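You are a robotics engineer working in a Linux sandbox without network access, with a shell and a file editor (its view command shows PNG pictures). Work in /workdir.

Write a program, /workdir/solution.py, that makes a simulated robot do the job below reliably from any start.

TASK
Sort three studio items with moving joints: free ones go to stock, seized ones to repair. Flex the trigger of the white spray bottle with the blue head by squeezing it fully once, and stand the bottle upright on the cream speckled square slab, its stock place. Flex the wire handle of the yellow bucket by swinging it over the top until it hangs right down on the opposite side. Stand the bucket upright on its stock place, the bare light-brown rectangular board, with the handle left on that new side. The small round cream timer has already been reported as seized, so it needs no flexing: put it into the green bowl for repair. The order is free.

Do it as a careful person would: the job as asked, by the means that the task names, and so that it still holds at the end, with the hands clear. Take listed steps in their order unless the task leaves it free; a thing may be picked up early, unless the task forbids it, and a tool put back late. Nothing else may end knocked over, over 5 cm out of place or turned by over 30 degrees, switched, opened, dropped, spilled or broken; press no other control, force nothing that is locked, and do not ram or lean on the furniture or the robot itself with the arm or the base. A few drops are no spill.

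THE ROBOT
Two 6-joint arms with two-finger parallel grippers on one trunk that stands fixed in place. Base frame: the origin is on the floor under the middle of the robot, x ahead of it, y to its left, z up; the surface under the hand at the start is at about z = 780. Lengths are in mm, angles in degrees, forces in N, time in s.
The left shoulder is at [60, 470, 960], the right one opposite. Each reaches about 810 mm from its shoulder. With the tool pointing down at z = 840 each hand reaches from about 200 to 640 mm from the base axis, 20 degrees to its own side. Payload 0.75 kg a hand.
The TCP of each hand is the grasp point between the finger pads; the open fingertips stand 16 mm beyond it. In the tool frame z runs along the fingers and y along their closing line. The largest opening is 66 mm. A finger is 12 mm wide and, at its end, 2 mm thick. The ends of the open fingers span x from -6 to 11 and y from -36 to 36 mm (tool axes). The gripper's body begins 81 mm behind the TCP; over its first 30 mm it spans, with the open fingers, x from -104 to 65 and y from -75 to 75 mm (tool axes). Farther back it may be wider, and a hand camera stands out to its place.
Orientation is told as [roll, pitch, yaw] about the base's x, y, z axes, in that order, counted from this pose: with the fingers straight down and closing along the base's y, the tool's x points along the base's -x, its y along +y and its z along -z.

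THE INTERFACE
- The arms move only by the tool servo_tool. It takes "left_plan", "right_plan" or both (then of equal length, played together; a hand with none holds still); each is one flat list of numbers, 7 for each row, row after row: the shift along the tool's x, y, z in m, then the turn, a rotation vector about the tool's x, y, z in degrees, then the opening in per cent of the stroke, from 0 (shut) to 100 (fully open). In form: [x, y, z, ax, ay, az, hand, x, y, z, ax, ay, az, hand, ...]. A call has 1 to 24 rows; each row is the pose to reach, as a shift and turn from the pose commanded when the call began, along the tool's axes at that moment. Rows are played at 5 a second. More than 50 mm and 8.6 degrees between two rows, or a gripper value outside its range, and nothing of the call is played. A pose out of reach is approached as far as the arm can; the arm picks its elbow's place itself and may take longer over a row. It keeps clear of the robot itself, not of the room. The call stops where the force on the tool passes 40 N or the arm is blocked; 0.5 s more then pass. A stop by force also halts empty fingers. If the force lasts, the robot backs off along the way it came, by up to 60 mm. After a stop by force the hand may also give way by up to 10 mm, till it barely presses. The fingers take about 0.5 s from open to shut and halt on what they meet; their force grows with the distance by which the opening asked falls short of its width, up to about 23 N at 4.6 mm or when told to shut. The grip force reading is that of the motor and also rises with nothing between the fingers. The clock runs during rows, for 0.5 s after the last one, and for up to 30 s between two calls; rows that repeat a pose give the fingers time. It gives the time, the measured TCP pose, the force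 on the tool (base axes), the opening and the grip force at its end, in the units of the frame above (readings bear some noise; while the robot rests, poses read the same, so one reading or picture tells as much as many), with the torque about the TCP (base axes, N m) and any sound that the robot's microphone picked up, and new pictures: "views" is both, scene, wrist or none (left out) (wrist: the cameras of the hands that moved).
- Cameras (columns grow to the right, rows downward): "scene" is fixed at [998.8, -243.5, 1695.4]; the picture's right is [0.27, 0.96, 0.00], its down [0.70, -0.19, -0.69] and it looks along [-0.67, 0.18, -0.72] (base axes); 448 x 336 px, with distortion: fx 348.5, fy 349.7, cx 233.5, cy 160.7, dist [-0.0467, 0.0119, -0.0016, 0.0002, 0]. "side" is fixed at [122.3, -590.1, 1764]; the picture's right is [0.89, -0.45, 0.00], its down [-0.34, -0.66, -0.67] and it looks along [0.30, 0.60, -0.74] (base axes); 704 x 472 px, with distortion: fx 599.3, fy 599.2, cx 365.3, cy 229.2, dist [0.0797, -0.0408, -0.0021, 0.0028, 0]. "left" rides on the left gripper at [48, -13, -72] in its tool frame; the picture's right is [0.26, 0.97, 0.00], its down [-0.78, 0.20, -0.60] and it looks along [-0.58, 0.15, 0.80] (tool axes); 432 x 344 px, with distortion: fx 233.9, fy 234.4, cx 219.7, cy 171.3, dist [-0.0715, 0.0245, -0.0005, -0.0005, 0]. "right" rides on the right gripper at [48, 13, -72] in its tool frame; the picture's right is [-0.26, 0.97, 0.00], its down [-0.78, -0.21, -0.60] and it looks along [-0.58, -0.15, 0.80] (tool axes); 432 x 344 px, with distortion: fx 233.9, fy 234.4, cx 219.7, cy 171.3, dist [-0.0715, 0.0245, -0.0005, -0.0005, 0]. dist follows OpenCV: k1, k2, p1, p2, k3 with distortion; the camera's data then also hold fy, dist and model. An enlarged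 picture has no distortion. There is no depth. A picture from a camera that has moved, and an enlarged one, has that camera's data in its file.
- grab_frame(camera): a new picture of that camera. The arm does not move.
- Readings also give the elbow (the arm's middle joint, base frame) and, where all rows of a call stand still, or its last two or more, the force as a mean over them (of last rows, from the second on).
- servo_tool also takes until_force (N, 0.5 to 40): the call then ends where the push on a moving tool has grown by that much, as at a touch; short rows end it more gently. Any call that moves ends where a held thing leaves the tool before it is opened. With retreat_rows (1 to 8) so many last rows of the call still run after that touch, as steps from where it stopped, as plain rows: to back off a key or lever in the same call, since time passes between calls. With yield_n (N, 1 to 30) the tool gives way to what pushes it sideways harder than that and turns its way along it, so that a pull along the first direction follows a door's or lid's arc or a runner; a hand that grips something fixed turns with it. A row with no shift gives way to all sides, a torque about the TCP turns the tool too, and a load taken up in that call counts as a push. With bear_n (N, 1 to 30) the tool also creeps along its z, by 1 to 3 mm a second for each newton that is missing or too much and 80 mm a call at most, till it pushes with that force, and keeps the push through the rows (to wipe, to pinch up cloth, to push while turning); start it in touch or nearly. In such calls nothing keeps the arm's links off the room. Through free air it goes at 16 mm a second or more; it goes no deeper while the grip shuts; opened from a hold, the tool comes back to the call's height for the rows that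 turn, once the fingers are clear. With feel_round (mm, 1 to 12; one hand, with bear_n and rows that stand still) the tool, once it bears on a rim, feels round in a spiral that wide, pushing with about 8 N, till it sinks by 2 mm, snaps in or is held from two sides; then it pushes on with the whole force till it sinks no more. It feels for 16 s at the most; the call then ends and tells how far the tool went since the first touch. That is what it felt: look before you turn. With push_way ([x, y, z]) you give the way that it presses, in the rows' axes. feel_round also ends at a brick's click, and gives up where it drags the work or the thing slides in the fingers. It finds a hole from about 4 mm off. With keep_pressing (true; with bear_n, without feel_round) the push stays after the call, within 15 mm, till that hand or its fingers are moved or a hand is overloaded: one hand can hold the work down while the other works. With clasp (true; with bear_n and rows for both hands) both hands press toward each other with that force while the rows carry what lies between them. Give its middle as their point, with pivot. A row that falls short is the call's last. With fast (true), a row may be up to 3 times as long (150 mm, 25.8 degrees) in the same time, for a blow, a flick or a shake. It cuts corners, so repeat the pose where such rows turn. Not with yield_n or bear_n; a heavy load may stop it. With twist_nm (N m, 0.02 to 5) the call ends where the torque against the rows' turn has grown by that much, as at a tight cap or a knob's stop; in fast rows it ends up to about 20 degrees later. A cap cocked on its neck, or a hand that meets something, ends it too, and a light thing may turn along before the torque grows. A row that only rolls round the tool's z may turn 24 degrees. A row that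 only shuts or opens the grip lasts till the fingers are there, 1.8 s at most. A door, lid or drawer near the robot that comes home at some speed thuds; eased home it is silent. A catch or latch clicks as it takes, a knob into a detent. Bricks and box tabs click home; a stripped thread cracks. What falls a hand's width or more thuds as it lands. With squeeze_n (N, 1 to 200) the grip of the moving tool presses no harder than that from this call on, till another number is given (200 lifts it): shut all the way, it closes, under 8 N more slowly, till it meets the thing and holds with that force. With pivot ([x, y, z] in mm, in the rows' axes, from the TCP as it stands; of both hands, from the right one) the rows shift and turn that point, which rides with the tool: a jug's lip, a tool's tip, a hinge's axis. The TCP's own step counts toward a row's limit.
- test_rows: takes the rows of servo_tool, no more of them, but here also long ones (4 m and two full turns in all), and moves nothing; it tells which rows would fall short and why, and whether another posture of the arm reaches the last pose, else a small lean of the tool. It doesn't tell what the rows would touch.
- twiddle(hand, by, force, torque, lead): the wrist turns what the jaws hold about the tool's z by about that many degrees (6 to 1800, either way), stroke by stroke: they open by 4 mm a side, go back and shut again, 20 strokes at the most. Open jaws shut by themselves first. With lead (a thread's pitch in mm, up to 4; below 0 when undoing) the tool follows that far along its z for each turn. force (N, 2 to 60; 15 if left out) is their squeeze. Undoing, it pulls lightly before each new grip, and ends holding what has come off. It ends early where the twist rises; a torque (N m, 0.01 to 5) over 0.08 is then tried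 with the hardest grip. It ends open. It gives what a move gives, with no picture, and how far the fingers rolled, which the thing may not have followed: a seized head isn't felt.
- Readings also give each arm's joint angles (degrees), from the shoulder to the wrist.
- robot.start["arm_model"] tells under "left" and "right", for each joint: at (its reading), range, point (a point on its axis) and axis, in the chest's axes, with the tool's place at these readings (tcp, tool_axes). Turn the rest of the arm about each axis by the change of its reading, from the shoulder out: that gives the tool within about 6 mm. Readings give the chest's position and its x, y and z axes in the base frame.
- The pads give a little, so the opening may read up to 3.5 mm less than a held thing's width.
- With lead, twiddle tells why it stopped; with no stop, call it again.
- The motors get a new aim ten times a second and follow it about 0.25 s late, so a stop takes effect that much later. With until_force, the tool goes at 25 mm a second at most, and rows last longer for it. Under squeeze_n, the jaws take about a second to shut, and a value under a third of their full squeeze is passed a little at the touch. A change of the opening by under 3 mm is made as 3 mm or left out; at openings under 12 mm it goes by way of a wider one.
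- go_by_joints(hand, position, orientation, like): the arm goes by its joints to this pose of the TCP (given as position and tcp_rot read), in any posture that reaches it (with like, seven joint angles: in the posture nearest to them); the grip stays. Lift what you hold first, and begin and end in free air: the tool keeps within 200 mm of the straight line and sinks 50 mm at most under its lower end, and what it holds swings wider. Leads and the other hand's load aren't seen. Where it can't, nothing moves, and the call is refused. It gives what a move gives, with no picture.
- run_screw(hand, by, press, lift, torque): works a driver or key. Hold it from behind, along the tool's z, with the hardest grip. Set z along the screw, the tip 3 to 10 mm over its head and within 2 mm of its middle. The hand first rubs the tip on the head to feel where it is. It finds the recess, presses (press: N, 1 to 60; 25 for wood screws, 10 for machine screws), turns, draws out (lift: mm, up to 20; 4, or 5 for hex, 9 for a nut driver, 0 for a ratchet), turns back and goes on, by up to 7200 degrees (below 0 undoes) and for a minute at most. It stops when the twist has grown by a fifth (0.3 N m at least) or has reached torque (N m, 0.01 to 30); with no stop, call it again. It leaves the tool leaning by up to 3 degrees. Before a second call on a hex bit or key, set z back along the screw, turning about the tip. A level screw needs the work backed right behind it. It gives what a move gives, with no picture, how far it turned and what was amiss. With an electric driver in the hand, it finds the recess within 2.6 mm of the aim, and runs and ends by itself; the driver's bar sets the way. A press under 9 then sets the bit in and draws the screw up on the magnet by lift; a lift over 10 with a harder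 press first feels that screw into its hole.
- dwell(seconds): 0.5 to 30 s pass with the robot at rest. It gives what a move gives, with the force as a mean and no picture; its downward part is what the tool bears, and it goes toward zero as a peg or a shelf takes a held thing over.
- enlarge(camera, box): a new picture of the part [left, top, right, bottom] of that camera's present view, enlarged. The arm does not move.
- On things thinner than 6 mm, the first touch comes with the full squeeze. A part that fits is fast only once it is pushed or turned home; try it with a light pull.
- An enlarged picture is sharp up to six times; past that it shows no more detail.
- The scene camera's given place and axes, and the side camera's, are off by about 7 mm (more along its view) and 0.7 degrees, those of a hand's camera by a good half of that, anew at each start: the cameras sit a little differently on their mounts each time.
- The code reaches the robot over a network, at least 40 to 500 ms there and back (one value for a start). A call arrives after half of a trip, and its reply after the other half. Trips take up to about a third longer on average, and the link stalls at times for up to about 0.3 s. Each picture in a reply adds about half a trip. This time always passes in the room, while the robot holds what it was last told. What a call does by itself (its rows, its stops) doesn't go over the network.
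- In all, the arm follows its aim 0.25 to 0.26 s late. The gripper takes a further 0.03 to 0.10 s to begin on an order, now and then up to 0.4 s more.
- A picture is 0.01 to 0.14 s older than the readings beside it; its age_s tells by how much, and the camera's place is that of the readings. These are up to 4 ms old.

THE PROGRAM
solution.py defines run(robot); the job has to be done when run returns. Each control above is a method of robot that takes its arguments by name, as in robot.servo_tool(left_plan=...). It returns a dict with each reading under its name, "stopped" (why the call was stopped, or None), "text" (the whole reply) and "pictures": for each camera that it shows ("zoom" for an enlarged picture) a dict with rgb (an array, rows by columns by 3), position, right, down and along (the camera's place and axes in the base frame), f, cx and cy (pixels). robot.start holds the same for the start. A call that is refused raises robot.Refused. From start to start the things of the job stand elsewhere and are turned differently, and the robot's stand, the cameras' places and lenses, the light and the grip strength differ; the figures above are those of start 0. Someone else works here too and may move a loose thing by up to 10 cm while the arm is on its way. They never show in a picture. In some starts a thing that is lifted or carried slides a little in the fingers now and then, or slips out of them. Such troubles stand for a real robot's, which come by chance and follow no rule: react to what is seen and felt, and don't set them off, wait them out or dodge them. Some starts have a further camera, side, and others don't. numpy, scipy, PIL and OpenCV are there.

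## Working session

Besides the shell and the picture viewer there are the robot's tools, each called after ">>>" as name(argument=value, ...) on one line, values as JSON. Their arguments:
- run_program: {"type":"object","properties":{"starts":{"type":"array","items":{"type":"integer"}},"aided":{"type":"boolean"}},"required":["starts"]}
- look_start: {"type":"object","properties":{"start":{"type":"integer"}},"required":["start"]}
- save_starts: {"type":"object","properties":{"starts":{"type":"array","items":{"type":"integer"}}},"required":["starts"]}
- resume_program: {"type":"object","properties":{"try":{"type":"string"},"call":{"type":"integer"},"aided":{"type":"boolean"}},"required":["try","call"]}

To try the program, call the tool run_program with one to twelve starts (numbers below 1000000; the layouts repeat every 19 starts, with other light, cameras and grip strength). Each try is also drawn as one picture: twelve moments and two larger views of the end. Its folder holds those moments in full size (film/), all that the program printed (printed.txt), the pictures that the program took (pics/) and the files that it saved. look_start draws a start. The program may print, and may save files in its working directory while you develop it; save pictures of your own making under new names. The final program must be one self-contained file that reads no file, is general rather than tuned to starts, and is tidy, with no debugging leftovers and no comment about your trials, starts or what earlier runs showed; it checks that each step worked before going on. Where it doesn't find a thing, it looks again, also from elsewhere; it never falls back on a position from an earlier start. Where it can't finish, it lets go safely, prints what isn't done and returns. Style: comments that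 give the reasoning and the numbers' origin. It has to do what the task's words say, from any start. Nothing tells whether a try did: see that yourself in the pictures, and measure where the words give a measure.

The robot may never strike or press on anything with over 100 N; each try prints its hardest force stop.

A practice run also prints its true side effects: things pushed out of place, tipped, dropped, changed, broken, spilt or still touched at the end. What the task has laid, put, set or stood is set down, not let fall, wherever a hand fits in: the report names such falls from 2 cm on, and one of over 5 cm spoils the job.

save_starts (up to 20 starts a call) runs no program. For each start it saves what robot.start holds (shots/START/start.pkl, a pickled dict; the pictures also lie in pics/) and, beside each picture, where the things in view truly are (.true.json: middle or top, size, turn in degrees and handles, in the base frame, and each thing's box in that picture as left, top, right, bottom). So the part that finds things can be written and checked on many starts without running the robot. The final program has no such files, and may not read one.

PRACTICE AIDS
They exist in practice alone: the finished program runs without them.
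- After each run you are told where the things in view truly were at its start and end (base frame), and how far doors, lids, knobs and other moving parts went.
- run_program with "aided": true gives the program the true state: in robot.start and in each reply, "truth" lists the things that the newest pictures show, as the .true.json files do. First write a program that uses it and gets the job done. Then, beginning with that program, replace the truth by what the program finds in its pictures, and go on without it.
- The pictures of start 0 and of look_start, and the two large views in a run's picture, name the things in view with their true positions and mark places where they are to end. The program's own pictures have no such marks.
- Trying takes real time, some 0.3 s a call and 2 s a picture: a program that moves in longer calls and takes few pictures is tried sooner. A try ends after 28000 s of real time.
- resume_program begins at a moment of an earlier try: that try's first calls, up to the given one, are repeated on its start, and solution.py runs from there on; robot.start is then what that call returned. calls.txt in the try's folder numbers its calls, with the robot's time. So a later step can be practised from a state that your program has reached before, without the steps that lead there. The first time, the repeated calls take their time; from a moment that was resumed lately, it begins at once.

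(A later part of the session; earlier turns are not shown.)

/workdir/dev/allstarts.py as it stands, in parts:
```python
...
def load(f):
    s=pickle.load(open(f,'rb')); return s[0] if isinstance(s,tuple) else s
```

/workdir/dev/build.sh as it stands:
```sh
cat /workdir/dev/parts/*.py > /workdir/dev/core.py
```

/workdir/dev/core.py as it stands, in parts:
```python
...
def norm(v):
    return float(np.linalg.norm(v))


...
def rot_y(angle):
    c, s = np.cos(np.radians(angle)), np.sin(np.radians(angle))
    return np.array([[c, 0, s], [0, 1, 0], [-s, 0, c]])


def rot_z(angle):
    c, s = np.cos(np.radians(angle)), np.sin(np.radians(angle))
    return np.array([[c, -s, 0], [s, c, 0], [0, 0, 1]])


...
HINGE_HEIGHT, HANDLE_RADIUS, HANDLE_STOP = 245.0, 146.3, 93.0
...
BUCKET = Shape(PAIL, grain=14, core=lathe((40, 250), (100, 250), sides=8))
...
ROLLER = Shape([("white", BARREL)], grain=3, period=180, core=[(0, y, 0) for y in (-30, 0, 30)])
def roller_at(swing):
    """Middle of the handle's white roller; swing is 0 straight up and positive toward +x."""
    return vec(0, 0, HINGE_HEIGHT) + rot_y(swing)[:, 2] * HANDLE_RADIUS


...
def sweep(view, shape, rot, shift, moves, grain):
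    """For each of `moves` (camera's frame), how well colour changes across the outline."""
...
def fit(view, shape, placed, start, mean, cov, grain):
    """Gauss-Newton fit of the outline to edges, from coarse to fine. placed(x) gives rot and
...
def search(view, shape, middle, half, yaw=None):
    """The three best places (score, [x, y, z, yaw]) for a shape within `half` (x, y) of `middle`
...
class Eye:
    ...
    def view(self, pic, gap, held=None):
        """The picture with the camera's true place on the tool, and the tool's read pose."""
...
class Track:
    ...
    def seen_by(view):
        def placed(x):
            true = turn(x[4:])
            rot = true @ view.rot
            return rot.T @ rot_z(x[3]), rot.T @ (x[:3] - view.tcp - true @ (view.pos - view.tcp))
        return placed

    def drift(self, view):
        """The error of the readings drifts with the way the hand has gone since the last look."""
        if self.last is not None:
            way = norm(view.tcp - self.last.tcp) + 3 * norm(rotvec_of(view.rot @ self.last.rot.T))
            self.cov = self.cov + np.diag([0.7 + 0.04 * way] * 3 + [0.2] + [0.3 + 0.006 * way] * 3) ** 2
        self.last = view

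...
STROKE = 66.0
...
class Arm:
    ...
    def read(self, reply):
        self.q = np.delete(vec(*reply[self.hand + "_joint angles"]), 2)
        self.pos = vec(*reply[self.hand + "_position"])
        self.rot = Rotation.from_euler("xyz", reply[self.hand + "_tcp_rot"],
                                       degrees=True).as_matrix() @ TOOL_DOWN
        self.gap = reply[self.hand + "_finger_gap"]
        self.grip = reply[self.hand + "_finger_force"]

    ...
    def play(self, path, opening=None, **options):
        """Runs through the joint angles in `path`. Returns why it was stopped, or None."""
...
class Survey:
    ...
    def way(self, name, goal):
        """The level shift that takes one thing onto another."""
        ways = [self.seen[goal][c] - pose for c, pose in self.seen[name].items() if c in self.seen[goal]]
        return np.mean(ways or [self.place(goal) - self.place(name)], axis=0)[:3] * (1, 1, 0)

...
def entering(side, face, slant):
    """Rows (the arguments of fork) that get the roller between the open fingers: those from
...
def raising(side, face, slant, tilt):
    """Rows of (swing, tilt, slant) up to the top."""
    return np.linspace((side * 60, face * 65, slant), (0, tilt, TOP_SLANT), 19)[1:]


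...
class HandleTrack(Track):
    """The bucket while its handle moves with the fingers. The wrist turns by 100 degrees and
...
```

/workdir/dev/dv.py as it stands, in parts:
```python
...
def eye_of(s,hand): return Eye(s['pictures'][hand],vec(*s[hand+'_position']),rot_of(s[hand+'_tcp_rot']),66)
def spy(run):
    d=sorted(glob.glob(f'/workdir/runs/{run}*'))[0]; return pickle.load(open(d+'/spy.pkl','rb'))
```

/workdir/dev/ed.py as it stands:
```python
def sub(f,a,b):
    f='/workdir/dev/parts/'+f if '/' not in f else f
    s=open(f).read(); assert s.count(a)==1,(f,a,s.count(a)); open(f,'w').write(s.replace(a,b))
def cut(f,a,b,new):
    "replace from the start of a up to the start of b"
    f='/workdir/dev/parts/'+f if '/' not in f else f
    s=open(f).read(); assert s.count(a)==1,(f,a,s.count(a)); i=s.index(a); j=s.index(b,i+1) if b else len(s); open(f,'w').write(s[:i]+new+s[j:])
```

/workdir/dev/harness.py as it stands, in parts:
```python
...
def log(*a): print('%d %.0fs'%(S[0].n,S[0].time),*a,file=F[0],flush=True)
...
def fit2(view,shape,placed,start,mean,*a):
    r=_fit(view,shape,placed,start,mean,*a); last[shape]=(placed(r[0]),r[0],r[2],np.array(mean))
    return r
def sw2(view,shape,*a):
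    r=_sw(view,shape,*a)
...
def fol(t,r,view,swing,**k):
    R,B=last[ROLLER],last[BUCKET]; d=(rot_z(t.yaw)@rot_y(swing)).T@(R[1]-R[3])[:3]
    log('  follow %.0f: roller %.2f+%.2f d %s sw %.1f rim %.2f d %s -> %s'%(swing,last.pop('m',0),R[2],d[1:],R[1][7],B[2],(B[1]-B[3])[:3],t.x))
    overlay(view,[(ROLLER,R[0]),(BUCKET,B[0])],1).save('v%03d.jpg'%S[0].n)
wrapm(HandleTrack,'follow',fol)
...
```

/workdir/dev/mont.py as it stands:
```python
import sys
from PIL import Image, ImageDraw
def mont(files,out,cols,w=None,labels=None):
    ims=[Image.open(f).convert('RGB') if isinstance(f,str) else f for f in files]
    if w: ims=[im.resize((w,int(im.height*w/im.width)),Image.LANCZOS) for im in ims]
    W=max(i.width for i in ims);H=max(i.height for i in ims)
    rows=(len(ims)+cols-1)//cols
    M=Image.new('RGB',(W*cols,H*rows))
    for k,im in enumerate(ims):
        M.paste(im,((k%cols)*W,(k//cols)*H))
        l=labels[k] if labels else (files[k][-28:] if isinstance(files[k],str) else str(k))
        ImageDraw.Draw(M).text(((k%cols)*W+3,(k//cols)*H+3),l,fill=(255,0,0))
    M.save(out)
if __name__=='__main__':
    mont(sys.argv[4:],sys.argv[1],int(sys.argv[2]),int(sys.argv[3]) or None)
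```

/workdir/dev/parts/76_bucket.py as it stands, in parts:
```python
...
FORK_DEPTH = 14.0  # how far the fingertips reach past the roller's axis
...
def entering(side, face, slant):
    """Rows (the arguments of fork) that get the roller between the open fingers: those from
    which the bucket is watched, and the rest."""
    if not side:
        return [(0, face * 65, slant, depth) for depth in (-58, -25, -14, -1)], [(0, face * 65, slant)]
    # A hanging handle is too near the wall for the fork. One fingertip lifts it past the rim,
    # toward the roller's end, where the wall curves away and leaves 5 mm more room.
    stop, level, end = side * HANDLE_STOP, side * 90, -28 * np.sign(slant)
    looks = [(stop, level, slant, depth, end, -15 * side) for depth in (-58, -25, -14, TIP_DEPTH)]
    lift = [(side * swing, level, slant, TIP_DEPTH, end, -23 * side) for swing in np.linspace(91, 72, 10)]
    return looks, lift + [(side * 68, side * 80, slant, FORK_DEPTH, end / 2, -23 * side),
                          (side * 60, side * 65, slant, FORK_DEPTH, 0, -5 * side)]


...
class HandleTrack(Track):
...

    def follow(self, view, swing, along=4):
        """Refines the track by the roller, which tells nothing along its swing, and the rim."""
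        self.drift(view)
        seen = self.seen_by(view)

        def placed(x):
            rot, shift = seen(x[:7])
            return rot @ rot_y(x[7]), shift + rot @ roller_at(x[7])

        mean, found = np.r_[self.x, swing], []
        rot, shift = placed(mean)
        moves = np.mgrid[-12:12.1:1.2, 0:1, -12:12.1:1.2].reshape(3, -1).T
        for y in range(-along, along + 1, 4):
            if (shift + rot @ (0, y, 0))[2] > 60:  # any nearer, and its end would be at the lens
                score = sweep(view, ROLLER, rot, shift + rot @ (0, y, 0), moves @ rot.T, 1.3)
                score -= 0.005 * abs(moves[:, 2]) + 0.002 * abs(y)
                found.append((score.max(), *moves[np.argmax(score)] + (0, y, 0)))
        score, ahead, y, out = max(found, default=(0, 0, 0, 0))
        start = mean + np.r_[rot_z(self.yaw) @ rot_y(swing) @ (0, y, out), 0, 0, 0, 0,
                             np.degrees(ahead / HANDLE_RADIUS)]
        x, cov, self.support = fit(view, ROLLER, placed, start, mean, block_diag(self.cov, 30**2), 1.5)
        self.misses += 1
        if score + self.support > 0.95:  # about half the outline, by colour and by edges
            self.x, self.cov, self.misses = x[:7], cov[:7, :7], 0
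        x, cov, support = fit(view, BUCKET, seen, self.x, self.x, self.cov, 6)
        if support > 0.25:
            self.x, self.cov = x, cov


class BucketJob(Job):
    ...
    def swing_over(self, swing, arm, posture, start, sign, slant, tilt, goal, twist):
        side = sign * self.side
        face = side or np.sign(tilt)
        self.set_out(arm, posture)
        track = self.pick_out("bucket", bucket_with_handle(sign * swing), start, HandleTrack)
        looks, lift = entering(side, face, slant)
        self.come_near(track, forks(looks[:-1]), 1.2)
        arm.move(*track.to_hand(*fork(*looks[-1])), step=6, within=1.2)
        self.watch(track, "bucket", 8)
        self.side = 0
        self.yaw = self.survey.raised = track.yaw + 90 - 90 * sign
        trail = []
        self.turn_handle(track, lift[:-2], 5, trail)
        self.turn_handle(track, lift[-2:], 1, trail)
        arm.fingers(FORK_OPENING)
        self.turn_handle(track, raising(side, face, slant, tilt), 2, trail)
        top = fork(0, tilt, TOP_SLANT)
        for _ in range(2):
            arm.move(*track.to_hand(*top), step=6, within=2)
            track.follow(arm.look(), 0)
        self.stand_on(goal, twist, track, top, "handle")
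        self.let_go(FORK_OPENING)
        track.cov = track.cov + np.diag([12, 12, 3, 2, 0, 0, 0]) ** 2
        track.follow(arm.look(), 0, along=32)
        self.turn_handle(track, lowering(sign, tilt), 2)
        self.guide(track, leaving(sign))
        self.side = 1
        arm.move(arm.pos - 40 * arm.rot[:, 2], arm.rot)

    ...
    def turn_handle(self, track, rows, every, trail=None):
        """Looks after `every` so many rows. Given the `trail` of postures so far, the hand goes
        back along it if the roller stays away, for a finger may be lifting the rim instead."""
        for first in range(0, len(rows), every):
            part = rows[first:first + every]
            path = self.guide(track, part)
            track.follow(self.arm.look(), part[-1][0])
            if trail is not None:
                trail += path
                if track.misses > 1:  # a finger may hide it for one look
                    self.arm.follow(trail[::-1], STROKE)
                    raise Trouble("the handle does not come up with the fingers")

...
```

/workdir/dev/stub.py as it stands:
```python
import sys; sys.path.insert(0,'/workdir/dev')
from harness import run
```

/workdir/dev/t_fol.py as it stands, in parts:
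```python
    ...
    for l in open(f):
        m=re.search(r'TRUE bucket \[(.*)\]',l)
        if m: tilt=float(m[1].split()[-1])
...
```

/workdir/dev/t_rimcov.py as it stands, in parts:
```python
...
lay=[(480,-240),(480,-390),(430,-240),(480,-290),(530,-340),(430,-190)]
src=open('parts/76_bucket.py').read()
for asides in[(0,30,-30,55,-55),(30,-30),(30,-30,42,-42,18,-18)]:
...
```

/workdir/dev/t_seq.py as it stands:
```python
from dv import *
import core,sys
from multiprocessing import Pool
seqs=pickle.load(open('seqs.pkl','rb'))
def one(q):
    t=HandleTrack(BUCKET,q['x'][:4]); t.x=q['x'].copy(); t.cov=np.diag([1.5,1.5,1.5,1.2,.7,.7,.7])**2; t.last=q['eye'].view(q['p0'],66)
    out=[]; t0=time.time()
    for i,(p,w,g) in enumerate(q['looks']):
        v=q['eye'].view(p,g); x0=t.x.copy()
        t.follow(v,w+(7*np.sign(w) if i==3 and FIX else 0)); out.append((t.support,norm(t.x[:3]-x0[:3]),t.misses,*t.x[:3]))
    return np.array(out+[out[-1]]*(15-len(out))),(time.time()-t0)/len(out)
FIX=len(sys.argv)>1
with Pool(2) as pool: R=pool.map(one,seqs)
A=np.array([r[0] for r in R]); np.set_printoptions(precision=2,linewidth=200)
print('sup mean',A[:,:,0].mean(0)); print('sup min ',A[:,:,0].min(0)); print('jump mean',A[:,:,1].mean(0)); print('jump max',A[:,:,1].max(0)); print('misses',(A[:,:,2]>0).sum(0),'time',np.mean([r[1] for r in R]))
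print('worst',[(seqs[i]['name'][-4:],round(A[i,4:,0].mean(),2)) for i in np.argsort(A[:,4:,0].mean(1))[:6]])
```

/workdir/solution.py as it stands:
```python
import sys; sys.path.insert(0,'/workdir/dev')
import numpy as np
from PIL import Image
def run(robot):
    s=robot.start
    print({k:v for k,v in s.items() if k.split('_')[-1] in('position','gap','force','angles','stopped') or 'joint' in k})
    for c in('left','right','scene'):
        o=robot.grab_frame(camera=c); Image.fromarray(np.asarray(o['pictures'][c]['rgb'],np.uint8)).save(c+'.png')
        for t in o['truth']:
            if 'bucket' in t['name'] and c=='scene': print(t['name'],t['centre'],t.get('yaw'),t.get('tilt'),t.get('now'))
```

```bash
cd /workdir/dev; cp parts/76_bucket.py /tmp/76_old.py; cat > e1.py <<'E'
from ed import *
cut('76_bucket.py','''    def follow(self, view, swing, along=4):''','''        x, cov, support = fit(view, BUCKET, seen''','''    def follow(self, view, swing, along=12):
        """Refines the track by the roller, which tells nothing along its swing, and the rim."""
        self.drift(view)
        seen = self.seen_by(view)

        def placed(x):
            rot, shift = seen(x[:7])
            return rot @ rot_y(x[7]), shift + rot @ roller_at(x[7])

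        mean, fits = np.r_[self.x, swing], [(0, self.x, self.cov, 0)]
        rot, shift = placed(mean)
        across = np.mgrid[-12:12.1:1.2, 0:1, -12:12.1:1.2].reshape(3, -1).T
        # Its ends tell its place along its axis, but the near one is often out of the picture
        # or faint against the wall. So each place is fitted, and a jump has to earn its way.
        for y in range(-along, along + 1, 4):
            if (shift + rot @ (0, y, 0))[2] > 60:  # any nearer, and its end would be at the lens
                score = sweep(view, ROLLER, rot, shift + rot @ (0, y, 0), across @ rot.T, 1.3)
                ahead, _, out = across[np.argmax(score - 0.02 * abs(across[:, 2]))]
                start = mean + np.r_[rot_z(self.yaw) @ rot_y(swing) @ (0, y, out), 0, 0, 0, 0,
                                     np.degrees(ahead / HANDLE_RADIUS)]
                x, cov, support = fit(view, ROLLER, placed, start, mean, block_diag(self.cov, 30**2), 1.5)
                fits.append((support - 0.004 * norm(x[:3] - mean[:3]), x[:7], cov[:7, :7], support))
        _, x, cov, self.support = max(fits, key=lambda found: found[0])
        self.misses += 1
        if self.support > 0.42:  # more than one long edge, which anything straight could give
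            self.x, self.cov, self.misses = x, cov, 0
''')
sub('76_bucket.py','(side * 60, side * 65, slant, FORK_DEPTH, 0, -5 * side)]','(side * 67, side * 65, slant, FORK_DEPTH, 0, -23 * side)]')
E
PYTHONPATH=. python3 e1.py; sh build.sh; OMP_NUM_THREADS=1 python3 t_seq.py fix
```

```text
sup mean [0.8  0.8  0.83 0.91 0.83 0.85 0.86 0.86 0.84 0.84 0.84 0.82 0.79 0.8  0.8 ]
sup min  [0.75 0.75 0.79 0.87 0.77 0.72 0.8  0.76 0.69 0.77 0.77 0.76 0.73 0.7  0.71]
jump mean [0.59 1.32 2.83 5.62 1.92 2.19 2.23 2.46 2.54 3.4  2.95 2.29 1.71 0.49 0.45]
jump max [ 1.24  2.24  6.18 11.83 10.29  8.5   5.43  5.93  6.04 11.05  9.11  8.92  4.55  1.65  1.65]
misses [0 0 0 0 0 0 0 0 0 0 0 0 0 0 0] time 0.19316233204043914
worst [('t356', np.float64(0.79)), ('t356', np.float64(0.79)), ('t337', np.float64(0.8)), ('2001', np.float64(0.8)), ('t352', np.float64(0.8)), ('t352', np.float64(0.81))]
```

```bash
cd /workdir/dev; grep -l "does not come up" ../runs/*/log.txt | tr '\n' ' '; cat > t_neg.py <<'E'
from dv import *
import re
looks,lift=entering(-1,-1,-15); rs=raising(-1,-1,-15,-35)
SW=np.array([lift[4][0],lift[9][0],lift[10][0],lift[11][0]]+[r[0] for r in rs[1::2]]+[0,0])
for d in sorted(glob.glob('../runs/0[3-7]*_start*')):
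    try: T=open(d+'/log.txt').read()
    except Exception: continue
    if 'does not come up' not in T and 'missed the handle' not in T: continue
    first,pics=pickle.load(open(d+'/spy.pkl','rb'))
    if 'pictures' not in first or 'right' not in first['pictures']: continue
    P={k:(pp,th) for k,name,kw,pp,th in pics}; t=None; gap=66
    for l in T.split('\n'):
        m=re.match(r'(\d+) \d+s\s+track bucket\+h True \[(.*)\]',l)
        if m: x=np.array(m[2].split(),float); n0=int(m[1]); t=None; gap=66; out=[]
        if 'fingers' in l and '(30.0,)' in l: gap=30
        m=re.match(r'(\d+) \d+s\s+follow (-?\d+):',l)
        if m:
            pp,th=P[int(m[1])]; hand=list(pp)[0]; eye=eye_of(first,hand); w=float(m[2]); w=np.sign(w)*67 if abs(w)==60 and gap==66 else w
            if t is None: t=HandleTrack(BUCKET,x[:4]); t.x=x.copy(); t.cov=np.diag([1.5,1.5,1.5,1.2,.7,.7,.7])**2; t.last=eye.view(P[n0][0][hand],66)
            t.follow(eye.view(pp[hand],gap),w); out.append('%d(%d):%.2f'%(w,th['reclaim bucket handle']['now'],t.support))
        if 'PRINT' in l and('come up' in l or 'missed the handle' in l): print(d[-12:],' '.join(out))
# the roller is told to be where it is not
seqs=pickle.load(open('seqs.pkl','rb')); res=[]
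for q in seqs[::2]:
    t=HandleTrack(BUCKET,q['x'][:4]); t.x=q['x'].copy(); t.cov=np.diag([1.5,1.5,1.5,1.2,.7,.7,.7])**2; t.last=q['eye'].view(q['p0'],66); r=[]
    for i,(p,w,g) in enumerate(q['looks'][:8]):
        v=q['eye'].view(p,g); w=w+7*np.sign(w)*(i==3)
        import copy; u=copy.copy(t); u.follow(v,w-14*np.sign(w)); r.append(u.support); t.follow(v,w)
    res.append(r)
np.set_printoptions(precision=2); print(np.max(res,0),np.mean(res,0))
E
OMP_NUM_THREADS=1 python3 t_neg.py
```

```text
047_start324 -83(85):0.73 -72(75):0.72 -68(93):0.06 -67(93):0.05 -53(93):0.19 -47(93):0.16 -40(93):0.34 -33(93):0.38 -27(93):0.38 -20(93):0.38 -13(93):0.36 -7(93):0.34 0(93):0.32 0(93):0.30 0(93):0.29
047_start324 -83(85):0.74 -72(74):0.72 -68(93):0.09 -67(93):0.07 -53(93):0.22 -47(93):0.26 -40(93):0.36 -33(93):0.38 -27(93):0.36 -20(93):0.36 -13(93):0.39 -7(93):0.34 0(93):0.33 0(93):0.30 0(93):0.29
047_start328 -83(83):0.66 -72(84):0.58 -68(84):0.42 -67(82):0.50 -53(82):0.25 -47(77):0.37 -40(76):0.35 -33(77):0.32 -27(77):0.29 -20(78):0.31 -13(79):0.32 -7(92):0.18 0(93):0.16 0(93):0.17 0(92):0.15
[0.38 0.36 0.33 0.28 0.3  0.36 0.33 0.38] [0.23 0.3  0.26 0.19 0.21 0.2  0.27 0.26]
```

```bash
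cd /workdir/dev; cat > e1.py <<'E'
from ed import *
sub('76_bucket.py','if self.support > 0.42:  # more than one long edge, which anything straight could give','if self.support > 0.55:  # more than the one long edge that anything straight could give')
sub('76_bucket.py','self.turn_handle(track, raising(side, face, slant, tilt), 2, trail)','self.turn_handle(track, raising(side, face, slant, tilt), 2, trail=[])')
sub('76_bucket.py','''                    self.arm.follow(trail[::-1], STROKE)
''','''                    self.arm.play(trail[::-1], STROKE, until_force=12)  # it could land on the rim
''')
sub('/workdir/dev/harness.py','''    R,B=last[ROLLER],last[BUCKET]; d=(rot_z(t.yaw)@rot_y(swing)).T@(R[1]-R[3])[:3]
    log('  follow %.0f: roller %.2f+%.2f d %s sw %.1f rim %.2f d %s -> %s'%(swing,last.pop('m',0),R[2],d[1:],R[1][7],B[2],(B[1]-B[3])[:3],t.x))
''','''    R,B=max(last.pop('R',[last[ROLLER]]),key=lambda R:R[2]-.004*norm((R[1]-R[3])[:3])),last[BUCKET]; d=(rot_z(t.yaw)@rot_y(swing)).T@(R[1]-R[3])[:3]
    log('  follow %.0f: roller %.2f d %s sw %.1f rim %.2f d %s -> %s'%(swing,t.support,d[1:],R[1][7],B[2],(B[1]-B[3])[:3],t.x))
''')
sub('/workdir/dev/harness.py','''r[2],np.array(mean))
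''','''r[2],np.array(mean))
    if shape is ROLLER: last.setdefault('R',[]).append(last[shape])
''')
E
PYTHONPATH=. python3 e1.py; sh build.sh; cp stub.py ../solution.py; cat brief.py | head -30
```

```text
"margins of a batch, from its logs"
import re,glob,sys,numpy as np
for f in sorted(glob.glob(f'/workdir/runs/{sys.argv[1]}*/log.txt')):
    L=open(f).read().split('\n'); tb=tk=0; prev={}; big=[]
    for l in L:
        m=re.search(r'TRUE (bottle|bucket|timer) \[(.*)\]',l)
        if m:
            x=np.array(m[2].split(),float)
            if m[1]=='bottle': tb=max(tb,x[4])
            if m[1]=='bucket': tk=max(tk,x[4])
    sup={n:min([float(m[1]) for l in L for m in [re.search(r'track '+re.escape(n)+r' True .* sup (\S+)',l)] if m] or [0]) for n in('timer','bowl','bottle','bucket+h')}
    sq=[re.search(r'gap (\S+)',l)[1] for l in L if "fingers" in l and ("squeeze': 15" in l)]
    print(f[14:26],'tilt bottle',tb,'bucket',tk,'minsup',*sup.values(),'sq',sq,'lost',sum('False' in l and 'track' in l for l in L),'conf',sum('confirm' in l and 'False' in l for l in L),[l.split('SOUND')[1][:40] for l in L if 'SOUND' in l][:3])
```

>>> run_program(starts=[2001,2004,362,365,368,379], aided=true)

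```text
start 2001: the program ran to its end; ended at 309 s after 273 calls; force stops 0; side effects: none; picture: runs/077_start2001/film.png
truly, at the start (base frame, mm): kitchen timer middle [320.0, 220.0, 797.0], turned 49.0 degrees; scrap bowl middle [294.0, 367.0, 806.0], turned 178.0 degrees; reclaim bucket handle middle [297.0, -240.0, 1018.0], turned to 93.0 degrees (shut 93.0, open -93.0); trigger of the water sprayer middle [520.0, 103.0, 939.0], turned to -0.0 degrees (shut 0.0, open 22.0); water sprayer middle [521.0, 74.0, 882.0], turned -87.0 degrees; kiln shelf middle [490.0, 301.0, 785.0], turned 104.0 degrees; reclaim bucket middle [430.0, -240.0, 912.0], turned -90.0 degrees; spare board middle [350.0, 20.0, 783.0], turned -90.0 degrees; dial middle [320.0, 220.0, 828.0], turned to 0.0 degrees (shut 0.0, open 355.0); pat of clay middle [553.0, -496.0, 800.0], turned -2.0 degrees; pat of clay middle [553.0, -400.0, 800.0], turned -90.0 degrees
truly, at the end (base frame, mm): kitchen timer middle [297.0, 366.0, 804.0], turned 71.0 degrees; scrap bowl middle [294.0, 367.0, 806.0], turned 178.0 degrees; reclaim bucket handle middle [461.0, -19.0, 1025.0], turned to -93.0 degrees (shut 93.0, open -93.0); trigger of the water sprayer middle [465.0, 332.0, 949.0], turned to -0.0 degrees (shut 0.0, open 22.0); water sprayer middle [466.0, 303.0, 892.0], turned -88.0 degrees; kiln shelf middle [490.0, 301.0, 785.0], turned 104.0 degrees; reclaim bucket middle [338.0, 31.0, 919.0], turned -112.0 degrees; spare board middle [350.0, 20.0, 783.0], turned -90.0 degrees; dial middle [297.0, 366.0, 835.0], turned to 0.0 degrees (shut 0.0, open 355.0); pat of clay middle [553.0, -496.0, 800.0], turned -2.0 degrees; pat of clay middle [553.0, -400.0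, 800.0], turned -90.0 degrees
truly, parts that move: reclaim bucket handle turns from 93 (shut) to -93 (open) degrees: 93 at the start, -93 to 93 on the way, -93 at the end; trigger of the water sprayer turns from 0 (shut) to 22 (open) degrees: -0 at the start, -0 to 22 on the way, -0 at the end; dial turns from 0 (shut) to 355 (open) degrees: 0 at the start, 0 to 0 on the way, 0 at the end
(no side camera)
done: timer into the bowl
done: spray bottle flexed and on the slab
done: bucket handle swung over and bucket on the board

start 2004: the program ran to its end; ended at 334 s after 268 calls; force stops 0; side effects: none; picture: runs/077_start2004/film.png
truly, at the start (base frame, mm): kitchen timer middle [273.0, 227.0, 797.0], turned 109.0 degrees; scrap bowl middle [302.0, 491.0, 806.0], turned 40.0 degrees; reclaim bucket handle middle [297.0, -240.0, 1018.0], turned to 93.0 degrees (shut 93.0, open -93.0); trigger of the water sprayer middle [520.0, 92.0, 939.0], turned to -0.0 degrees (shut 0.0, open 22.0); water sprayer middle [520.0, 63.0, 882.0], turned -90.0 degrees; kiln shelf middle [494.0, 289.0, 785.0], turned 87.0 degrees; reclaim bucket middle [430.0, -240.0, 912.0], turned -90.0 degrees; spare board middle [350.0, 20.0, 783.0], turned -90.0 degrees; dial middle [273.0, 227.0, 828.0], turned to 0.0 degrees (shut 0.0, open 355.0); pat of clay middle [553.0, -496.0, 800.0], turned -2.0 degrees; pat of clay middle [553.0, -400.0, 800.0], turned -90.0 degrees
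truly, at the end (base frame, mm): kitchen timer middle [302.0, 492.0, 804.0], turned 164.0 degrees; scrap bowl middle [302.0, 491.0, 806.0], turned 40.0 degrees; reclaim bucket handle middle [465.0, -21.0, 1025.0], turned to -93.0 degrees (shut 93.0, open -93.0); trigger of the water sprayer middle [479.0, 319.0, 949.0], turned to -0.0 degrees (shut 0.0, open 22.0); water sprayer middle [477.0, 290.0, 892.0], turned -93.0 degrees; kiln shelf middle [494.0, 289.0, 785.0], turned 87.0 degrees; reclaim bucket middle [339.0, 21.0, 919.0], turned -109.0 degrees; spare board middle [350.0, 20.0, 783.0], turned -90.0 degrees; dial middle [302.0, 492.0, 835.0], turned to 0.0 degrees (shut 0.0, open 355.0); pat of clay middle [553.0, -496.0, 800.0], turned -2.0 degrees; pat of clay middle [553.0, -400.0, 800.0], turned -90.0 degrees
truly, parts that move: reclaim bucket handle turns from 93 (shut) to -93 (open) degrees: 93 at the start, -93 to 93 on the way, -93 at the end; trigger of the water sprayer turns from 0 (shut) to 22 (open) degrees: -0 at the start, -0 to 22 on the way, -0 at the end; dial turns from 0 (shut) to 355 (open) degrees: 0 at the start, 0 to 0 on the way, 0 at the end; left table drawer slides from 0 (shut) to 330 (open) mm: 0 at the start, 0 to 0 on the way, 0 at the end; right table drawer slides from 0 (shut) to 330 (open) mm: 0 at the start, 0 to 0 on the way, 0 at the end
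(no side camera)
done: timer into the bowl
done: spray bottle flexed and on the slab
done: bucket handle swung over and bucket on the board

start 362: the program ran to its end; ended at 361 s after 363 calls; force stops 0; side effects: none; picture: runs/077_start362/film.png
truly, at the start (base frame, mm): kitchen timer middle [324.0, 93.0, 797.0], turned -142.0 degrees; scrap bowl middle [335.0, 275.0, 806.0], turned -120.0 degrees; reclaim bucket handle middle [347.0, -390.0, 1018.0], turned to 93.0 degrees (shut 93.0, open -93.0); trigger of the water sprayer middle [570.0, -58.0, 939.0], turned to -0.0 degrees (shut 0.0, open 22.0); water sprayer middle [570.0, -87.0, 882.0], turned -90.0 degrees; kiln shelf middle [540.0, 174.0, 785.0], turned -171.0 degrees; reclaim bucket middle [480.0, -390.0, 912.0], turned -90.0 degrees; spare board middle [400.0, -130.0, 783.0], turned -90.0 degrees
truly, at the end (base frame, mm): kitchen timer middle [340.0, 275.0, 804.0], turned -118.0 degrees; scrap bowl middle [336.0, 274.0, 806.0], turned -120.0 degrees; reclaim bucket handle middle [515.0, -172.0, 1025.0], turned to -93.0 degrees (shut 93.0, open -93.0); trigger of the water sprayer middle [516.0, 209.0, 949.0], turned to -0.0 degrees (shut 0.0, open 22.0); water sprayer middle [520.0, 180.0, 892.0], turned -83.0 degrees; kiln shelf middle [540.0, 174.0, 785.0], turned -171.0 degrees; reclaim bucket middle [392.0, -124.0, 919.0], turned -111.0 degrees; spare board middle [400.0, -130.0, 783.0], turned -90.0 degrees; dial middle [340.0, 275.0, 835.0], turned to 0.0 degrees (shut 0.0, open 355.0)
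truly, parts that move: reclaim bucket handle turns from 93 (shut) to -93 (open) degrees: 93 at the start, -93 to 93 on the way, -93 at the end; trigger of the water sprayer turns from 0 (shut) to 22 (open) degrees: -0 at the start, -0 to 22 on the way, -0 at the end; dial turns from 0 (shut) to 355 (open) degrees: 0 at the start, 0 to 0 on the way, 0 at the end
done: timer into the bowl
done: spray bottle flexed and on the slab
done: bucket handle swung over and bucket on the board

start 365: the program ran to its end; ended at 312 s after 298 calls; force stops 0; side effects: none; picture: runs/077_start365/film.png
truly, at the start (base frame, mm): kitchen timer middle [393.0, 163.0, 797.0], turned -102.0 degrees; scrap bowl middle [353.0, 393.0, 806.0], turned -71.0 degrees; reclaim bucket handle middle [347.0, -290.0, 1018.0], turned to 93.0 degrees (shut 93.0, open -93.0); trigger of the water sprayer middle [570.0, 42.0, 939.0], turned to -0.0 degrees (shut 0.0, open 22.0); water sprayer middle [570.0, 13.0, 882.0], turned -90.0 degrees; kiln shelf middle [545.0, 250.0, 785.0], turned -4.0 degrees; reclaim bucket middle [480.0, -290.0, 912.0], turned -90.0 degrees; spare board middle [400.0, -30.0, 783.0], turned -90.0 degrees
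truly, at the end (base frame, mm): kitchen timer middle [355.0, 389.0, 804.0], turned -76.0 degrees; scrap bowl middle [354.0, 393.0, 806.0], turned -71.0 degrees; reclaim bucket handle middle [513.0, -103.0, 1025.0], turned to -93.0 degrees (shut 93.0, open -93.0); trigger of the water sprayer middle [519.0, 279.0, 949.0], turned to -0.0 degrees (shut 0.0, open 22.0); water sprayer middle [522.0, 250.0, 892.0], turned -84.0 degrees; kiln shelf middle [545.0, 250.0, 785.0], turned -4.0 degrees; reclaim bucket middle [399.0, -34.0, 919.0], turned -121.0 degrees; spare board middle [400.0, -30.0, 783.0], turned -90.0 degrees; dial middle [355.0, 389.0, 835.0], turned to 0.0 degrees (shut 0.0, open 355.0)
truly, parts that move: reclaim bucket handle turns from 93 (shut) to -93 (open) degrees: 93 at the start, -93 to 93 on the way, -93 at the end; trigger of the water sprayer turns from 0 (shut) to 22 (open) degrees: -0 at the start, -0 to 22 on the way, -0 at the end; dial turns from 0 (shut) to 355 (open) degrees: 0 at the start, 0 to 0 on the way, 0 at the end
done: timer into the bowl
done: spray bottle flexed and on the slab
done: bucket handle swung over and bucket on the board

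start 368: the program ran to its end; ended at 346 s after 306 calls; force stops 0; side effects: none; picture: runs/077_start368/film.png
truly, at the start (base frame, mm): kitchen timer middle [390.0, 110.0, 797.0], turned -169.0 degrees; scrap bowl middle [387.0, 283.0, 806.0], turned 55.0 degrees; reclaim bucket handle middle [397.0, -340.0, 1018.0], turned to 93.0 degrees (shut 93.0, open -93.0); trigger of the water sprayer middle [624.0, -41.0, 939.0], turned to -0.0 degrees (shut 0.0, open 22.0); water sprayer middle [624.0, -70.0, 882.0], turned -90.0 degrees; kiln shelf middle [605.0, 189.0, 785.0], turned 8.0 degrees; reclaim bucket middle [530.0, -340.0, 912.0], turned -90.0 degrees; spare board middle [450.0, -80.0, 783.0], turned -90.0 degrees
truly, at the end (base frame, mm): kitchen timer middle [388.0, 285.0, 804.0], turned -150.0 degrees; scrap bowl middle [387.0, 283.0, 806.0], turned 55.0 degrees; reclaim bucket handle middle [565.0, -160.0, 1025.0], turned to -93.0 degrees (shut 93.0, open -93.0); trigger of the water sprayer middle [573.0, 229.0, 949.0], turned to -0.0 degrees (shut 0.0, open 22.0); water sprayer middle [578.0, 200.0, 892.0], turned -81.0 degrees; kiln shelf middle [605.0, 189.0, 785.0], turned 8.0 degrees; reclaim bucket middle [457.0, -83.0, 919.0], turned -126.0 degrees; spare board middle [450.0, -80.0, 783.0], turned -90.0 degrees; dial middle [388.0, 285.0, 835.0], turned to 0.0 degrees (shut 0.0, open 355.0)
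truly, parts that move: reclaim bucket handle turns from 93 (shut) to -93 (open) degrees: 93 at the start, -93 to 93 on the way, -93 at the end; trigger of the water sprayer turns from 0 (shut) to 22 (open) degrees: -0 at the start, -0 to 22 on the way, -0 at the end; dial turns from 0 (shut) to 355 (open) degrees: 0 at the start, 0 to 0 on the way, 0 at the end
(no side camera)
done: timer into the bowl
done: spray bottle flexed and on the slab
done: bucket handle swung over and bucket on the board

start 379: the program ran to its end; ended at 302 s after 284 calls; force stops 0; side effects: none; picture: runs/077_start379/film.png
truly, at the start (base frame, mm): kitchen timer middle [330.0, 155.0, 797.0], turned 57.0 degrees; scrap bowl middle [399.0, 344.0, 806.0], turned 9.0 degrees; reclaim bucket handle middle [347.0, -390.0, 1018.0], turned to 93.0 degrees (shut 93.0, open -93.0); trigger of the water sprayer middle [570.0, -58.0, 939.0], turned to -0.0 degrees (shut 0.0, open 22.0); water sprayer middle [570.0, -87.0, 882.0], turned -90.0 degrees; kiln shelf middle [491.0, 144.0, 785.0], turned 175.0 degrees; reclaim bucket middle [480.0, -390.0, 912.0], turned -90.0 degrees; spare board middle [400.0, -130.0, 783.0], turned -90.0 degrees
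truly, at the end (base frame, mm): kitchen timer middle [403.0, 343.0, 804.0], turned 87.0 degrees; scrap bowl middle [399.0, 344.0, 806.0], turned 9.0 degrees; reclaim bucket handle middle [511.0, -185.0, 1025.0], turned to -93.0 degrees (shut 93.0, open -93.0); trigger of the water sprayer middle [438.0, 170.0, 949.0], turned to -0.0 degrees (shut 0.0, open 22.0); water sprayer middle [456.0, 147.0, 892.0], turned -52.0 degrees; kiln shelf middle [491.0, 144.0, 785.0], turned 175.0 degrees; reclaim bucket middle [393.0, -123.0, 919.0], turned -118.0 degrees; spare board middle [400.0, -130.0, 783.0], turned -90.0 degrees; dial middle [403.0, 343.0, 835.0], turned to 0.0 degrees (shut 0.0, open 355.0)
truly, parts that move: reclaim bucket handle turns from 93 (shut) to -93 (open) degrees: 93 at the start, -93 to 93 on the way, -93 at the end; trigger of the water sprayer turns from 0 (shut) to 22 (open) degrees: -0 at the start, -0 to 22 on the way, -0 at the end; dial turns from 0 (shut) to 355 (open) degrees: 0 at the start, 0 to 0 on the way, 0 at the end
done: timer into the bowl
done: spray bottle flexed and on the slab
done: bucket handle swung over and bucket on the board
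```

```bash
cd /workdir/dev; python3 brief.py 077; for d in ../runs/077*; do echo "$d: $(grep -o 'follow -\?[0-9]*: roller [0-9.]*' $d/log.txt | awk '{printf "%s ",$4}')"; echo "   $(grep -o 'hanging.*' $d/log.txt | tr -s ' ' | tr '\n' ' ') $(grep -o 'TRUE bucket.*' $d/log.txt | tail -4 | tr -s ' ' | sed 's/TRUE bucket//'| tr '\n' ' ')"; done; grep -c . ../runs/077_start362/log.txt; grep "bucket\|handle\|rim\|plan" ../runs/077_start362/log.txt | grep -v "sight\|follow\|TRUE handle" | tail -22 | cut -c1-170
```

```text
077_start200 tilt bottle 1.0 bucket 2.0 minsup 0.78 0.66 0.58 0.62 sq ['51.6'] lost 0 conf 0 []
077_start200 tilt bottle 1.0 bucket 3.0 minsup 0.75 0.65 0.54 0.56 sq ['51.8'] lost 0 conf 0 []
077_start362 tilt bottle 3.0 bucket 1.0 minsup 0.79 0.66 0.46 0.54 sq ['53.2'] lost 0 conf 0 []
077_start365 tilt bottle 1.0 bucket 2.0 minsup 0.94 0.66 0.53 0.57 sq ['52.1'] lost 0 conf 1 []
077_start368 tilt bottle 10.0 bucket 2.0 minsup 0.88 0.69 0.48 0.61 sq ['51.8'] lost 0 conf 0 []
077_start379 tilt bottle 2.0 bucket 1.0 minsup 0.92 0.7 0.53 0.57 sq ['52.6'] lost 0 conf 0 []
../runs/077_start2001: 0.78 0.76 0.83 0.92 0.84 0.85 0.86 0.83 0.83 0.74 0.77 0.81 0.76 0.80 0.86 0.88 0.84 0.83 0.84 0.87 0.83 0.82 0.88 0.88 0.87 
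   hanging [ -2.4 -17.6 0. -0.8 1.7 0. ] hanging [ 0.4 -0.7 0. 0.4 1.5 0. ]   [ 340. 20. 938. -110. 2.]  [ 342. 34. 939. -110. 0.]  [ 339. 32. 921. -111. 0.]  [ 338. 32. 919. -111. 0.] 
../runs/077_start2004: 0.80 0.76 0.81 0.86 0.85 0.85 0.85 0.82 0.84 0.77 0.79 0.80 0.73 0.74 0.78 0.80 0.75 0.83 0.82 0.82 0.83 0.85 0.82 0.81 0.79 
   hanging [ 4.4 25.4 0. 2.5 -0.7 0. ] hanging [ 8. 7.2 0. 1.7 -0.6 0. ] hanging [-1.3 2.9 0. 0. -0.1 0. ]   [ 347. 26. 954. -108. 2.]  [ 340. 25. 951. -107. 1.]  [ 339. 21. 921. -108. 0.]  [ 338. 22. 919. -108. 0.] 
../runs/077_start362: 0.80 0.78 0.82 0.89 0.83 0.81 0.85 0.87 0.86 0.86 0.87 0.83 0.81 0.84 0.82 0.88 0.87 0.89 0.89 0.86 0.89 0.88 0.88 0.87 0.87 
   hanging [-0. 9.9 0. 1. -0.6 0. ]   [ 478. -391. 945. -87. 1.]  [ 398. -121. 951. -111. 1.]  [ 392. -124. 923. -111. 0.]  [ 391. -124. 919. -111. 0.] 
../runs/077_start365: 0.78 0.82 0.84 0.92 0.86 0.90 0.86 0.86 0.85 0.76 0.81 0.78 0.73 0.80 0.81 0.83 0.87 0.86 0.88 0.87 0.88 0.87 0.85 0.86 0.86 
   hanging [ 2.2 17.2 0. 1.1 -0.7 0. ] hanging [ 3.5 4.7 0. 1. -0.6 0. ]   [ 399. -15. 950. -121. 2.]  [ 401. -27. 949. -119. 2.]  [ 399. -33. 922. -121. 2.]  [ 399. -33. 919. -121. 0.] 
../runs/077_start368: 0.85 0.84 0.88 0.94 0.87 0.89 0.92 0.90 0.86 0.83 0.85 0.83 0.83 0.85 0.82 0.85 0.82 0.88 0.85 0.84 0.85 0.86 0.81 0.83 0.85 
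   hanging [-7.3 16.7 0. 1.1 0.7 0. ] hanging [ 4.8 -0.5 0. 1.1 0.2 0. ]   [ 446. -64. 946. -124. 2.]  [ 458. -82. 949. -124. 2.]  [ 454. -85. 923. -125. 2.]  [ 457. -82. 919. -125. 0.] 
../runs/077_start379: 0.80 0.79 0.81 0.89 0.84 0.87 0.90 0.85 0.89 0.88 0.88 0.83 0.83 0.85 0.82 0.84 0.79 0.87 0.88 0.86 0.83 0.88 0.88 0.90 0.89 
   hanging [ 4.2 8.7 0. 1. -0.1 0. ]   [ 476. -394. 944. -88. 0.]  [ 399. -123. 941. -116. 1.]  [ 394. -126. 926. -117. 0.]  [ 393. -122. 919. -117. 0.] 
231
251 277s   track bucket True [ 479.8 -411.4  777.9   -0.    -0.8   -0.1    0.1] sup 0.74
251 277s match_handle -1 0.0 [0.75, -6.0, -93.0]
251 277s plan ('right', (array([ 486.2, -388.5,  780.2,   -6. ]), 1, -15, -35, 'board', -25))
253 278s   track bucket+h True [ 477.3 -415.5  781.    -4.5   -0.7   -0.4   -1. ] sup 0.67
255 280s   track bucket+h True [ 479.8 -412.   784.6   -4.1   -0.6   -1.1   -1.1] sup 0.54
257 282s   track bucket+h True [ 481.9 -409.6  783.2   -3.9   -0.5   -1.5   -1.1] sup 0.59
259 284s   track bucket+h True [ 482.  -408.6  782.7   -3.7   -0.5   -1.7   -1.1] sup 0.60
259 284s close_in bucket err [ 0.4 -1.1 -0.2]
261 284s confirm bucket True
263 285s   track bucket+h True [ 482.4 -407.6  782.1   -3.5   -0.7   -2.    -0.9] sup 0.61
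271 293s   TRUE bucket [ 479. -393.  912.  -87.    0.]
302 317s picked ('handle', 18.0, np.float64(31.837636150096955)) p [ 483.1 -386.1 1202.4] q [ -11.    2.   78.   54.   86. -114.] gap 16.8 grip 26.6
303 317s   TRUE bucket [ 478. -391.  945.  -87.    1.]
307 326s   TRUE bucket [ 398. -121.  951. -111.    1.]
317 333s   TRUE bucket [ 392. -124.  923. -111.    0.]
319 334s   TRUE bucket [ 391. -124.  919. -111.    0.]
363 358s match_handle 1 -28.455368994734542 [0.79, -19.46, 93.0]
363 358s PRINT done: bucket handle swung over and bucket on the board
```

```bash
cd /workdir/dev; grep "sight\|travel\|PRINT" ../runs/077_start362/log.txt | cut -c1-110 | awk '{print $1,$3,$4,$5,$6}' | tr '\n' ';' | cut -c1-1900; echo; echo; grep -A22 "picked ('bottle'" ../runs/077_start368/log.txt | cut -c1-120
```

```text
2 sight scene timer 0.83;4 sight side timer 0.91;6 sight scene bowl 0.85;8 sight side bowl 0.85;10 sight scene bottle 0.87;12 sight side bottle 0.75;14 sight scene slab 0.88;16 sight side slab 0.87;18 sight scene bucket 0.96;20 sight side bucket 0.86;22 sight scene board 0.74;26 sight side board 0.62;30 sight scene timer 0.84;32 sight side timer 0.93;33 travel left p [;65 travel left p [;65 PRINT done: timer into;69 sight scene bottle 0.87;71 sight side bottle 0.76;74 travel right p [450.9;101 travel right p [;105 sight scene bottle 0.84;107 sight side bottle 0.78;112 travel right p [;146 travel right p [;150 sight scene bottle 0.96;154 sight side bottle 0.60;159 travel right p [;188 travel right p [;192 sight scene bottle 0.89;194 sight side bottle 0.72;197 travel left p [325.6;229 travel left p [;233 sight scene bottle 0.86;237 sight side bottle 0.63;239 sight scene bottle 0.87;243 sight side bottle 0.67;243 PRINT done: spray bottle;247 sight scene bucket 0.96;249 sight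 side bucket 0.86;250 travel right p [;252 travel right p [;341 travel right p [;349 sight scene board 0.61;353 sight side board 0.43;355 sight scene bucket 0.86;357 sight side bucket 0.83;359 sight scene bucket 0.89;361 sight side bucket 0.84;363 PRINT done: bucket handle;


111 134s picked ('bottle', 30.0, np.float64(26.62631006685649)) p [625.3 -74.  949.1] q [ 46.  49.  70.  70. -45. -59.] 
112 134s   TRUE bottle [628. -75. 903. -92.   5.]
113 134s   grip [ 0.2 -1.8  6.3] [-0.   5.3  2. ]
116 138s   TRUE bottle [624. -73. 908. -92.   1.]
116 138s   grip [ 0.1 -2.   6.5] [0.  5.3 2. ]
118 141s   TRUE bottle [561. -42. 907. -92.   1.]
118 141s   grip [ 0.2 -1.8  6.3] [0.  5.3 1.8]
120 144s   TRUE bottle [495.  -8. 906. -93.   1.]
120 144s   grip [ 0.1 -2.2  6.6] [0.  5.1 1.9]
122 144s confirm board True
124 147s STOP stopped in row 3 (right hand): the force on the tool changed by as much as was asked; the commanded pose n
125 148s STOP stopped in row 2 (right hand): the force on the tool changed by as much as was asked; the commanded pose n
126 150s STOP stopped in row 2 (right hand): the force on the tool changed by as much as was asked; the commanded pose n
127 150s set_down level 935.1 p [495.4 -11.8 941.6] q [ 62.  44.  77.  84. -57. -62.] gap 28.8 grip 33.0
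128 150s   TRUE bottle [494. -11. 895. -93.   1.]
130 154s fingers right (44.0,) {} p [495.8 -10.7 948.7] q [ 62.  43.  77.  83. -58. -61.] gap 44.0 grip 0.2
131 154s   TRUE bottle [497.   5. 895. -84.  10.]
135 168s travel right p [ 298.  -468.6 1157. ] q [  0. -20.  92.   0. 109.  -0.] gap 43.7 grip 0.0
136 168s   TRUE bottle [500.  29. 889. -80.   0.]
137 168s confirm slab True
139 168s   sight scene bottle 0.88 [502.1  11.6 779.2 100.3] err [-0.2 -4.6]
141 178s travel left p [380.7 -14.7 949.8] q [ 76.  52.  64. -85.  86. 116.] gap 44.0 grip 0.0
142 178s   track bottle True [494.7  -6.4 800.7  99.2   0.9   4.8   1.2] sup 0.68
--
151 189s picked ('bottle', 30.0, np.float64(26.80999555671849)) p [488.9  -9.1 974.5] q [ 66.  55.  55. -94.  76. 111.] 
152 189s   TRUE bottle [501.  26. 918. -80.   1.]
153 189s   grip [-0.1  2.  -0. ] [-0.   0.4 -1.1]
156 193s   TRUE bottle [525.  87. 917. -79.   0.]
156 193s   grip [-0.   2.   0.1] [ 0.   0.4 -1.1]
158 195s   TRUE bottle [550. 141. 918. -79.   1.]
158 195s   grip [-0.   2.1 -0. ] [ 0.   0.4 -1.1]
160 198s   TRUE bottle [574. 200. 916. -81.   1.]
160 198s   grip [-0.   1.   2.2] [ 0.   0.4 -1.2]
162 198s confirm slab True
164 202s STOP stopped in row 4 (left hand): the force on the tool changed by as much as was asked; the commanded pose no
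165 205s STOP stopped in row 11 (left hand): the force on the tool changed by as much as was asked; the commanded pose n
166 206s STOP stopped in row 4 (left hand): the force on the tool changed by as much as was asked; the commanded pose no
167 207s set_down level 955.1 p [566.7 158.1 949.1] q [  48.   41.   91. -113.   67.  138.] gap 28.5 grip 33.3
168 207s   TRUE bottle [574. 201. 893. -81.   2.]
170 210s fingers left (44.0,) {} p [566.4 158.5 952.5] q [  48.   40.   91. -112.   67.  138.] gap 44.3 grip 0.1
171 210s   TRUE bottle [578. 200. 892. -81.   0.]
174 222s travel left p [ 295.9  470.4 1161.5] q [ -0. -21.  91.   0. 108.  -0.] gap 44.3 grip 0.2
176 222s confirm slab True
178 222s   sight scene bottle 0.78 [578.6 183.1 780.1  99. ] err [-1.4 -4. ]
180 222s   sight scene bottle 0.70 [583.4 183.6 789.5  99.1] err [ 3.4 -3.5]
180 222s PRINT done: spray bottle flexed and on the slab
182 222s confirm board True
```

```bash
cd /workdir/dev; cat > t_sd2.py <<'E'
import re,glob,sys
for pat in sys.argv[1:]:
  for f in sorted(glob.glob(f'/workdir/runs/{pat}*/log.txt')):
    L=open(f).read().split('\n'); out=[]; what=None
    for i,l in enumerate(L):
        m=re.search(r"picked \('(\w+)'",l)
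        if m: what=m[1]
        m=re.search(r'set_down level (\S+) p \[(.*?)\]',l)
        if m:
            rows=[re.search(r'row (\d+)',k)[1] for k in L[i-3:i] if 'STOP' in k]; z=float(m[2].split()[2])
            T=[re.search(r'TRUE \w+ \[(.*)\]',k)[1].split() for k in L[i+1:i+5] if re.search('TRUE (bottle|bucket|timer)',k)]
            out.append('%s r%s %+.0f %s'%(what[:3],','.join(rows),z-float(m[1]),'>'.join(t[2]+'/'+t[4][:-1] for t in T[:2]).replace('./','/')))
    print(f[14:27],' | '.join(out))
E
python3 t_sd2.py 071 077; grep -c bear_n *.py parts/*.py | grep -v ":0"; grep -l "bear_n" ../runs/*/solution.py | head
```

```text
071_start314/ tim r17,3 +6 804/0 | bot r9,3 -4 893/2>892/0
071_start352/ tim r16,3 +4 804/1 | bot r9,2 -3 893/1>892/0 | han r13,3 +5 921/1>919/0
071_start355/ tim r18,3 -0 804/1 | bot r8,3 +3 892/1 | han r10,3 +12 923/1>919/0
071_start356/ tim r18,3 +2 804/0 | bot r8,3 +2 892/1 | han r8,4 +29 924/2>919/0
071_start357/ tim r17,3 +1 804/1 | bot r8,4 -1 892/1>892/0 | han r15,3 -2 919/0
071_start358/ tim r17,3 +5 805/1 | bot r7,4 +7 892/1 | han r13,3 -3 920/0
071_start359/ tim r17,3 +0 804/0 | bot r6,3 +6 893/1>892/0 | han r14,3 +2 919/0
071_start360/ tim r18,2 +0 804/0 | bot r4,2 +2 895/1>892/0 | han r7,5 +2 919/0
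077_start2001 tim r18,3 -1 804/0 | bot r7,3 +0 892/1 | han r12,3 +10 921/0>919/0
077_start2004 tim r18,3 -0 804/0 | bot r9,3 -0 893/1>892/0 | han r16,3 -0 921/0>919/0
077_start362/ tim r18,3 +2 804/0 | bot r3,3 +17 906/3>890/1 | bot r8,4 -7 889/0 | bot r10,2 -7 892/1>892/0 | han r8,3 -4 923/0>919/0
077_start365/ tim r17,3 +2 805/1 | bot r5,3 +5 892/1 | han r16,3 -2 922/2>919/0
077_start368/ tim r18,3 +0 804/0 | bot r3,2,2 +6 895/1>895/10 | bot r4,11,4 -6 893/2>892/0 | han r16,3 +2 923/2>919/0
077_start379/ tim r19,3 -0 805/1 | bot r5,5 +3 893/1>892/0 | han r4,3 +10 926/0>919/0
```

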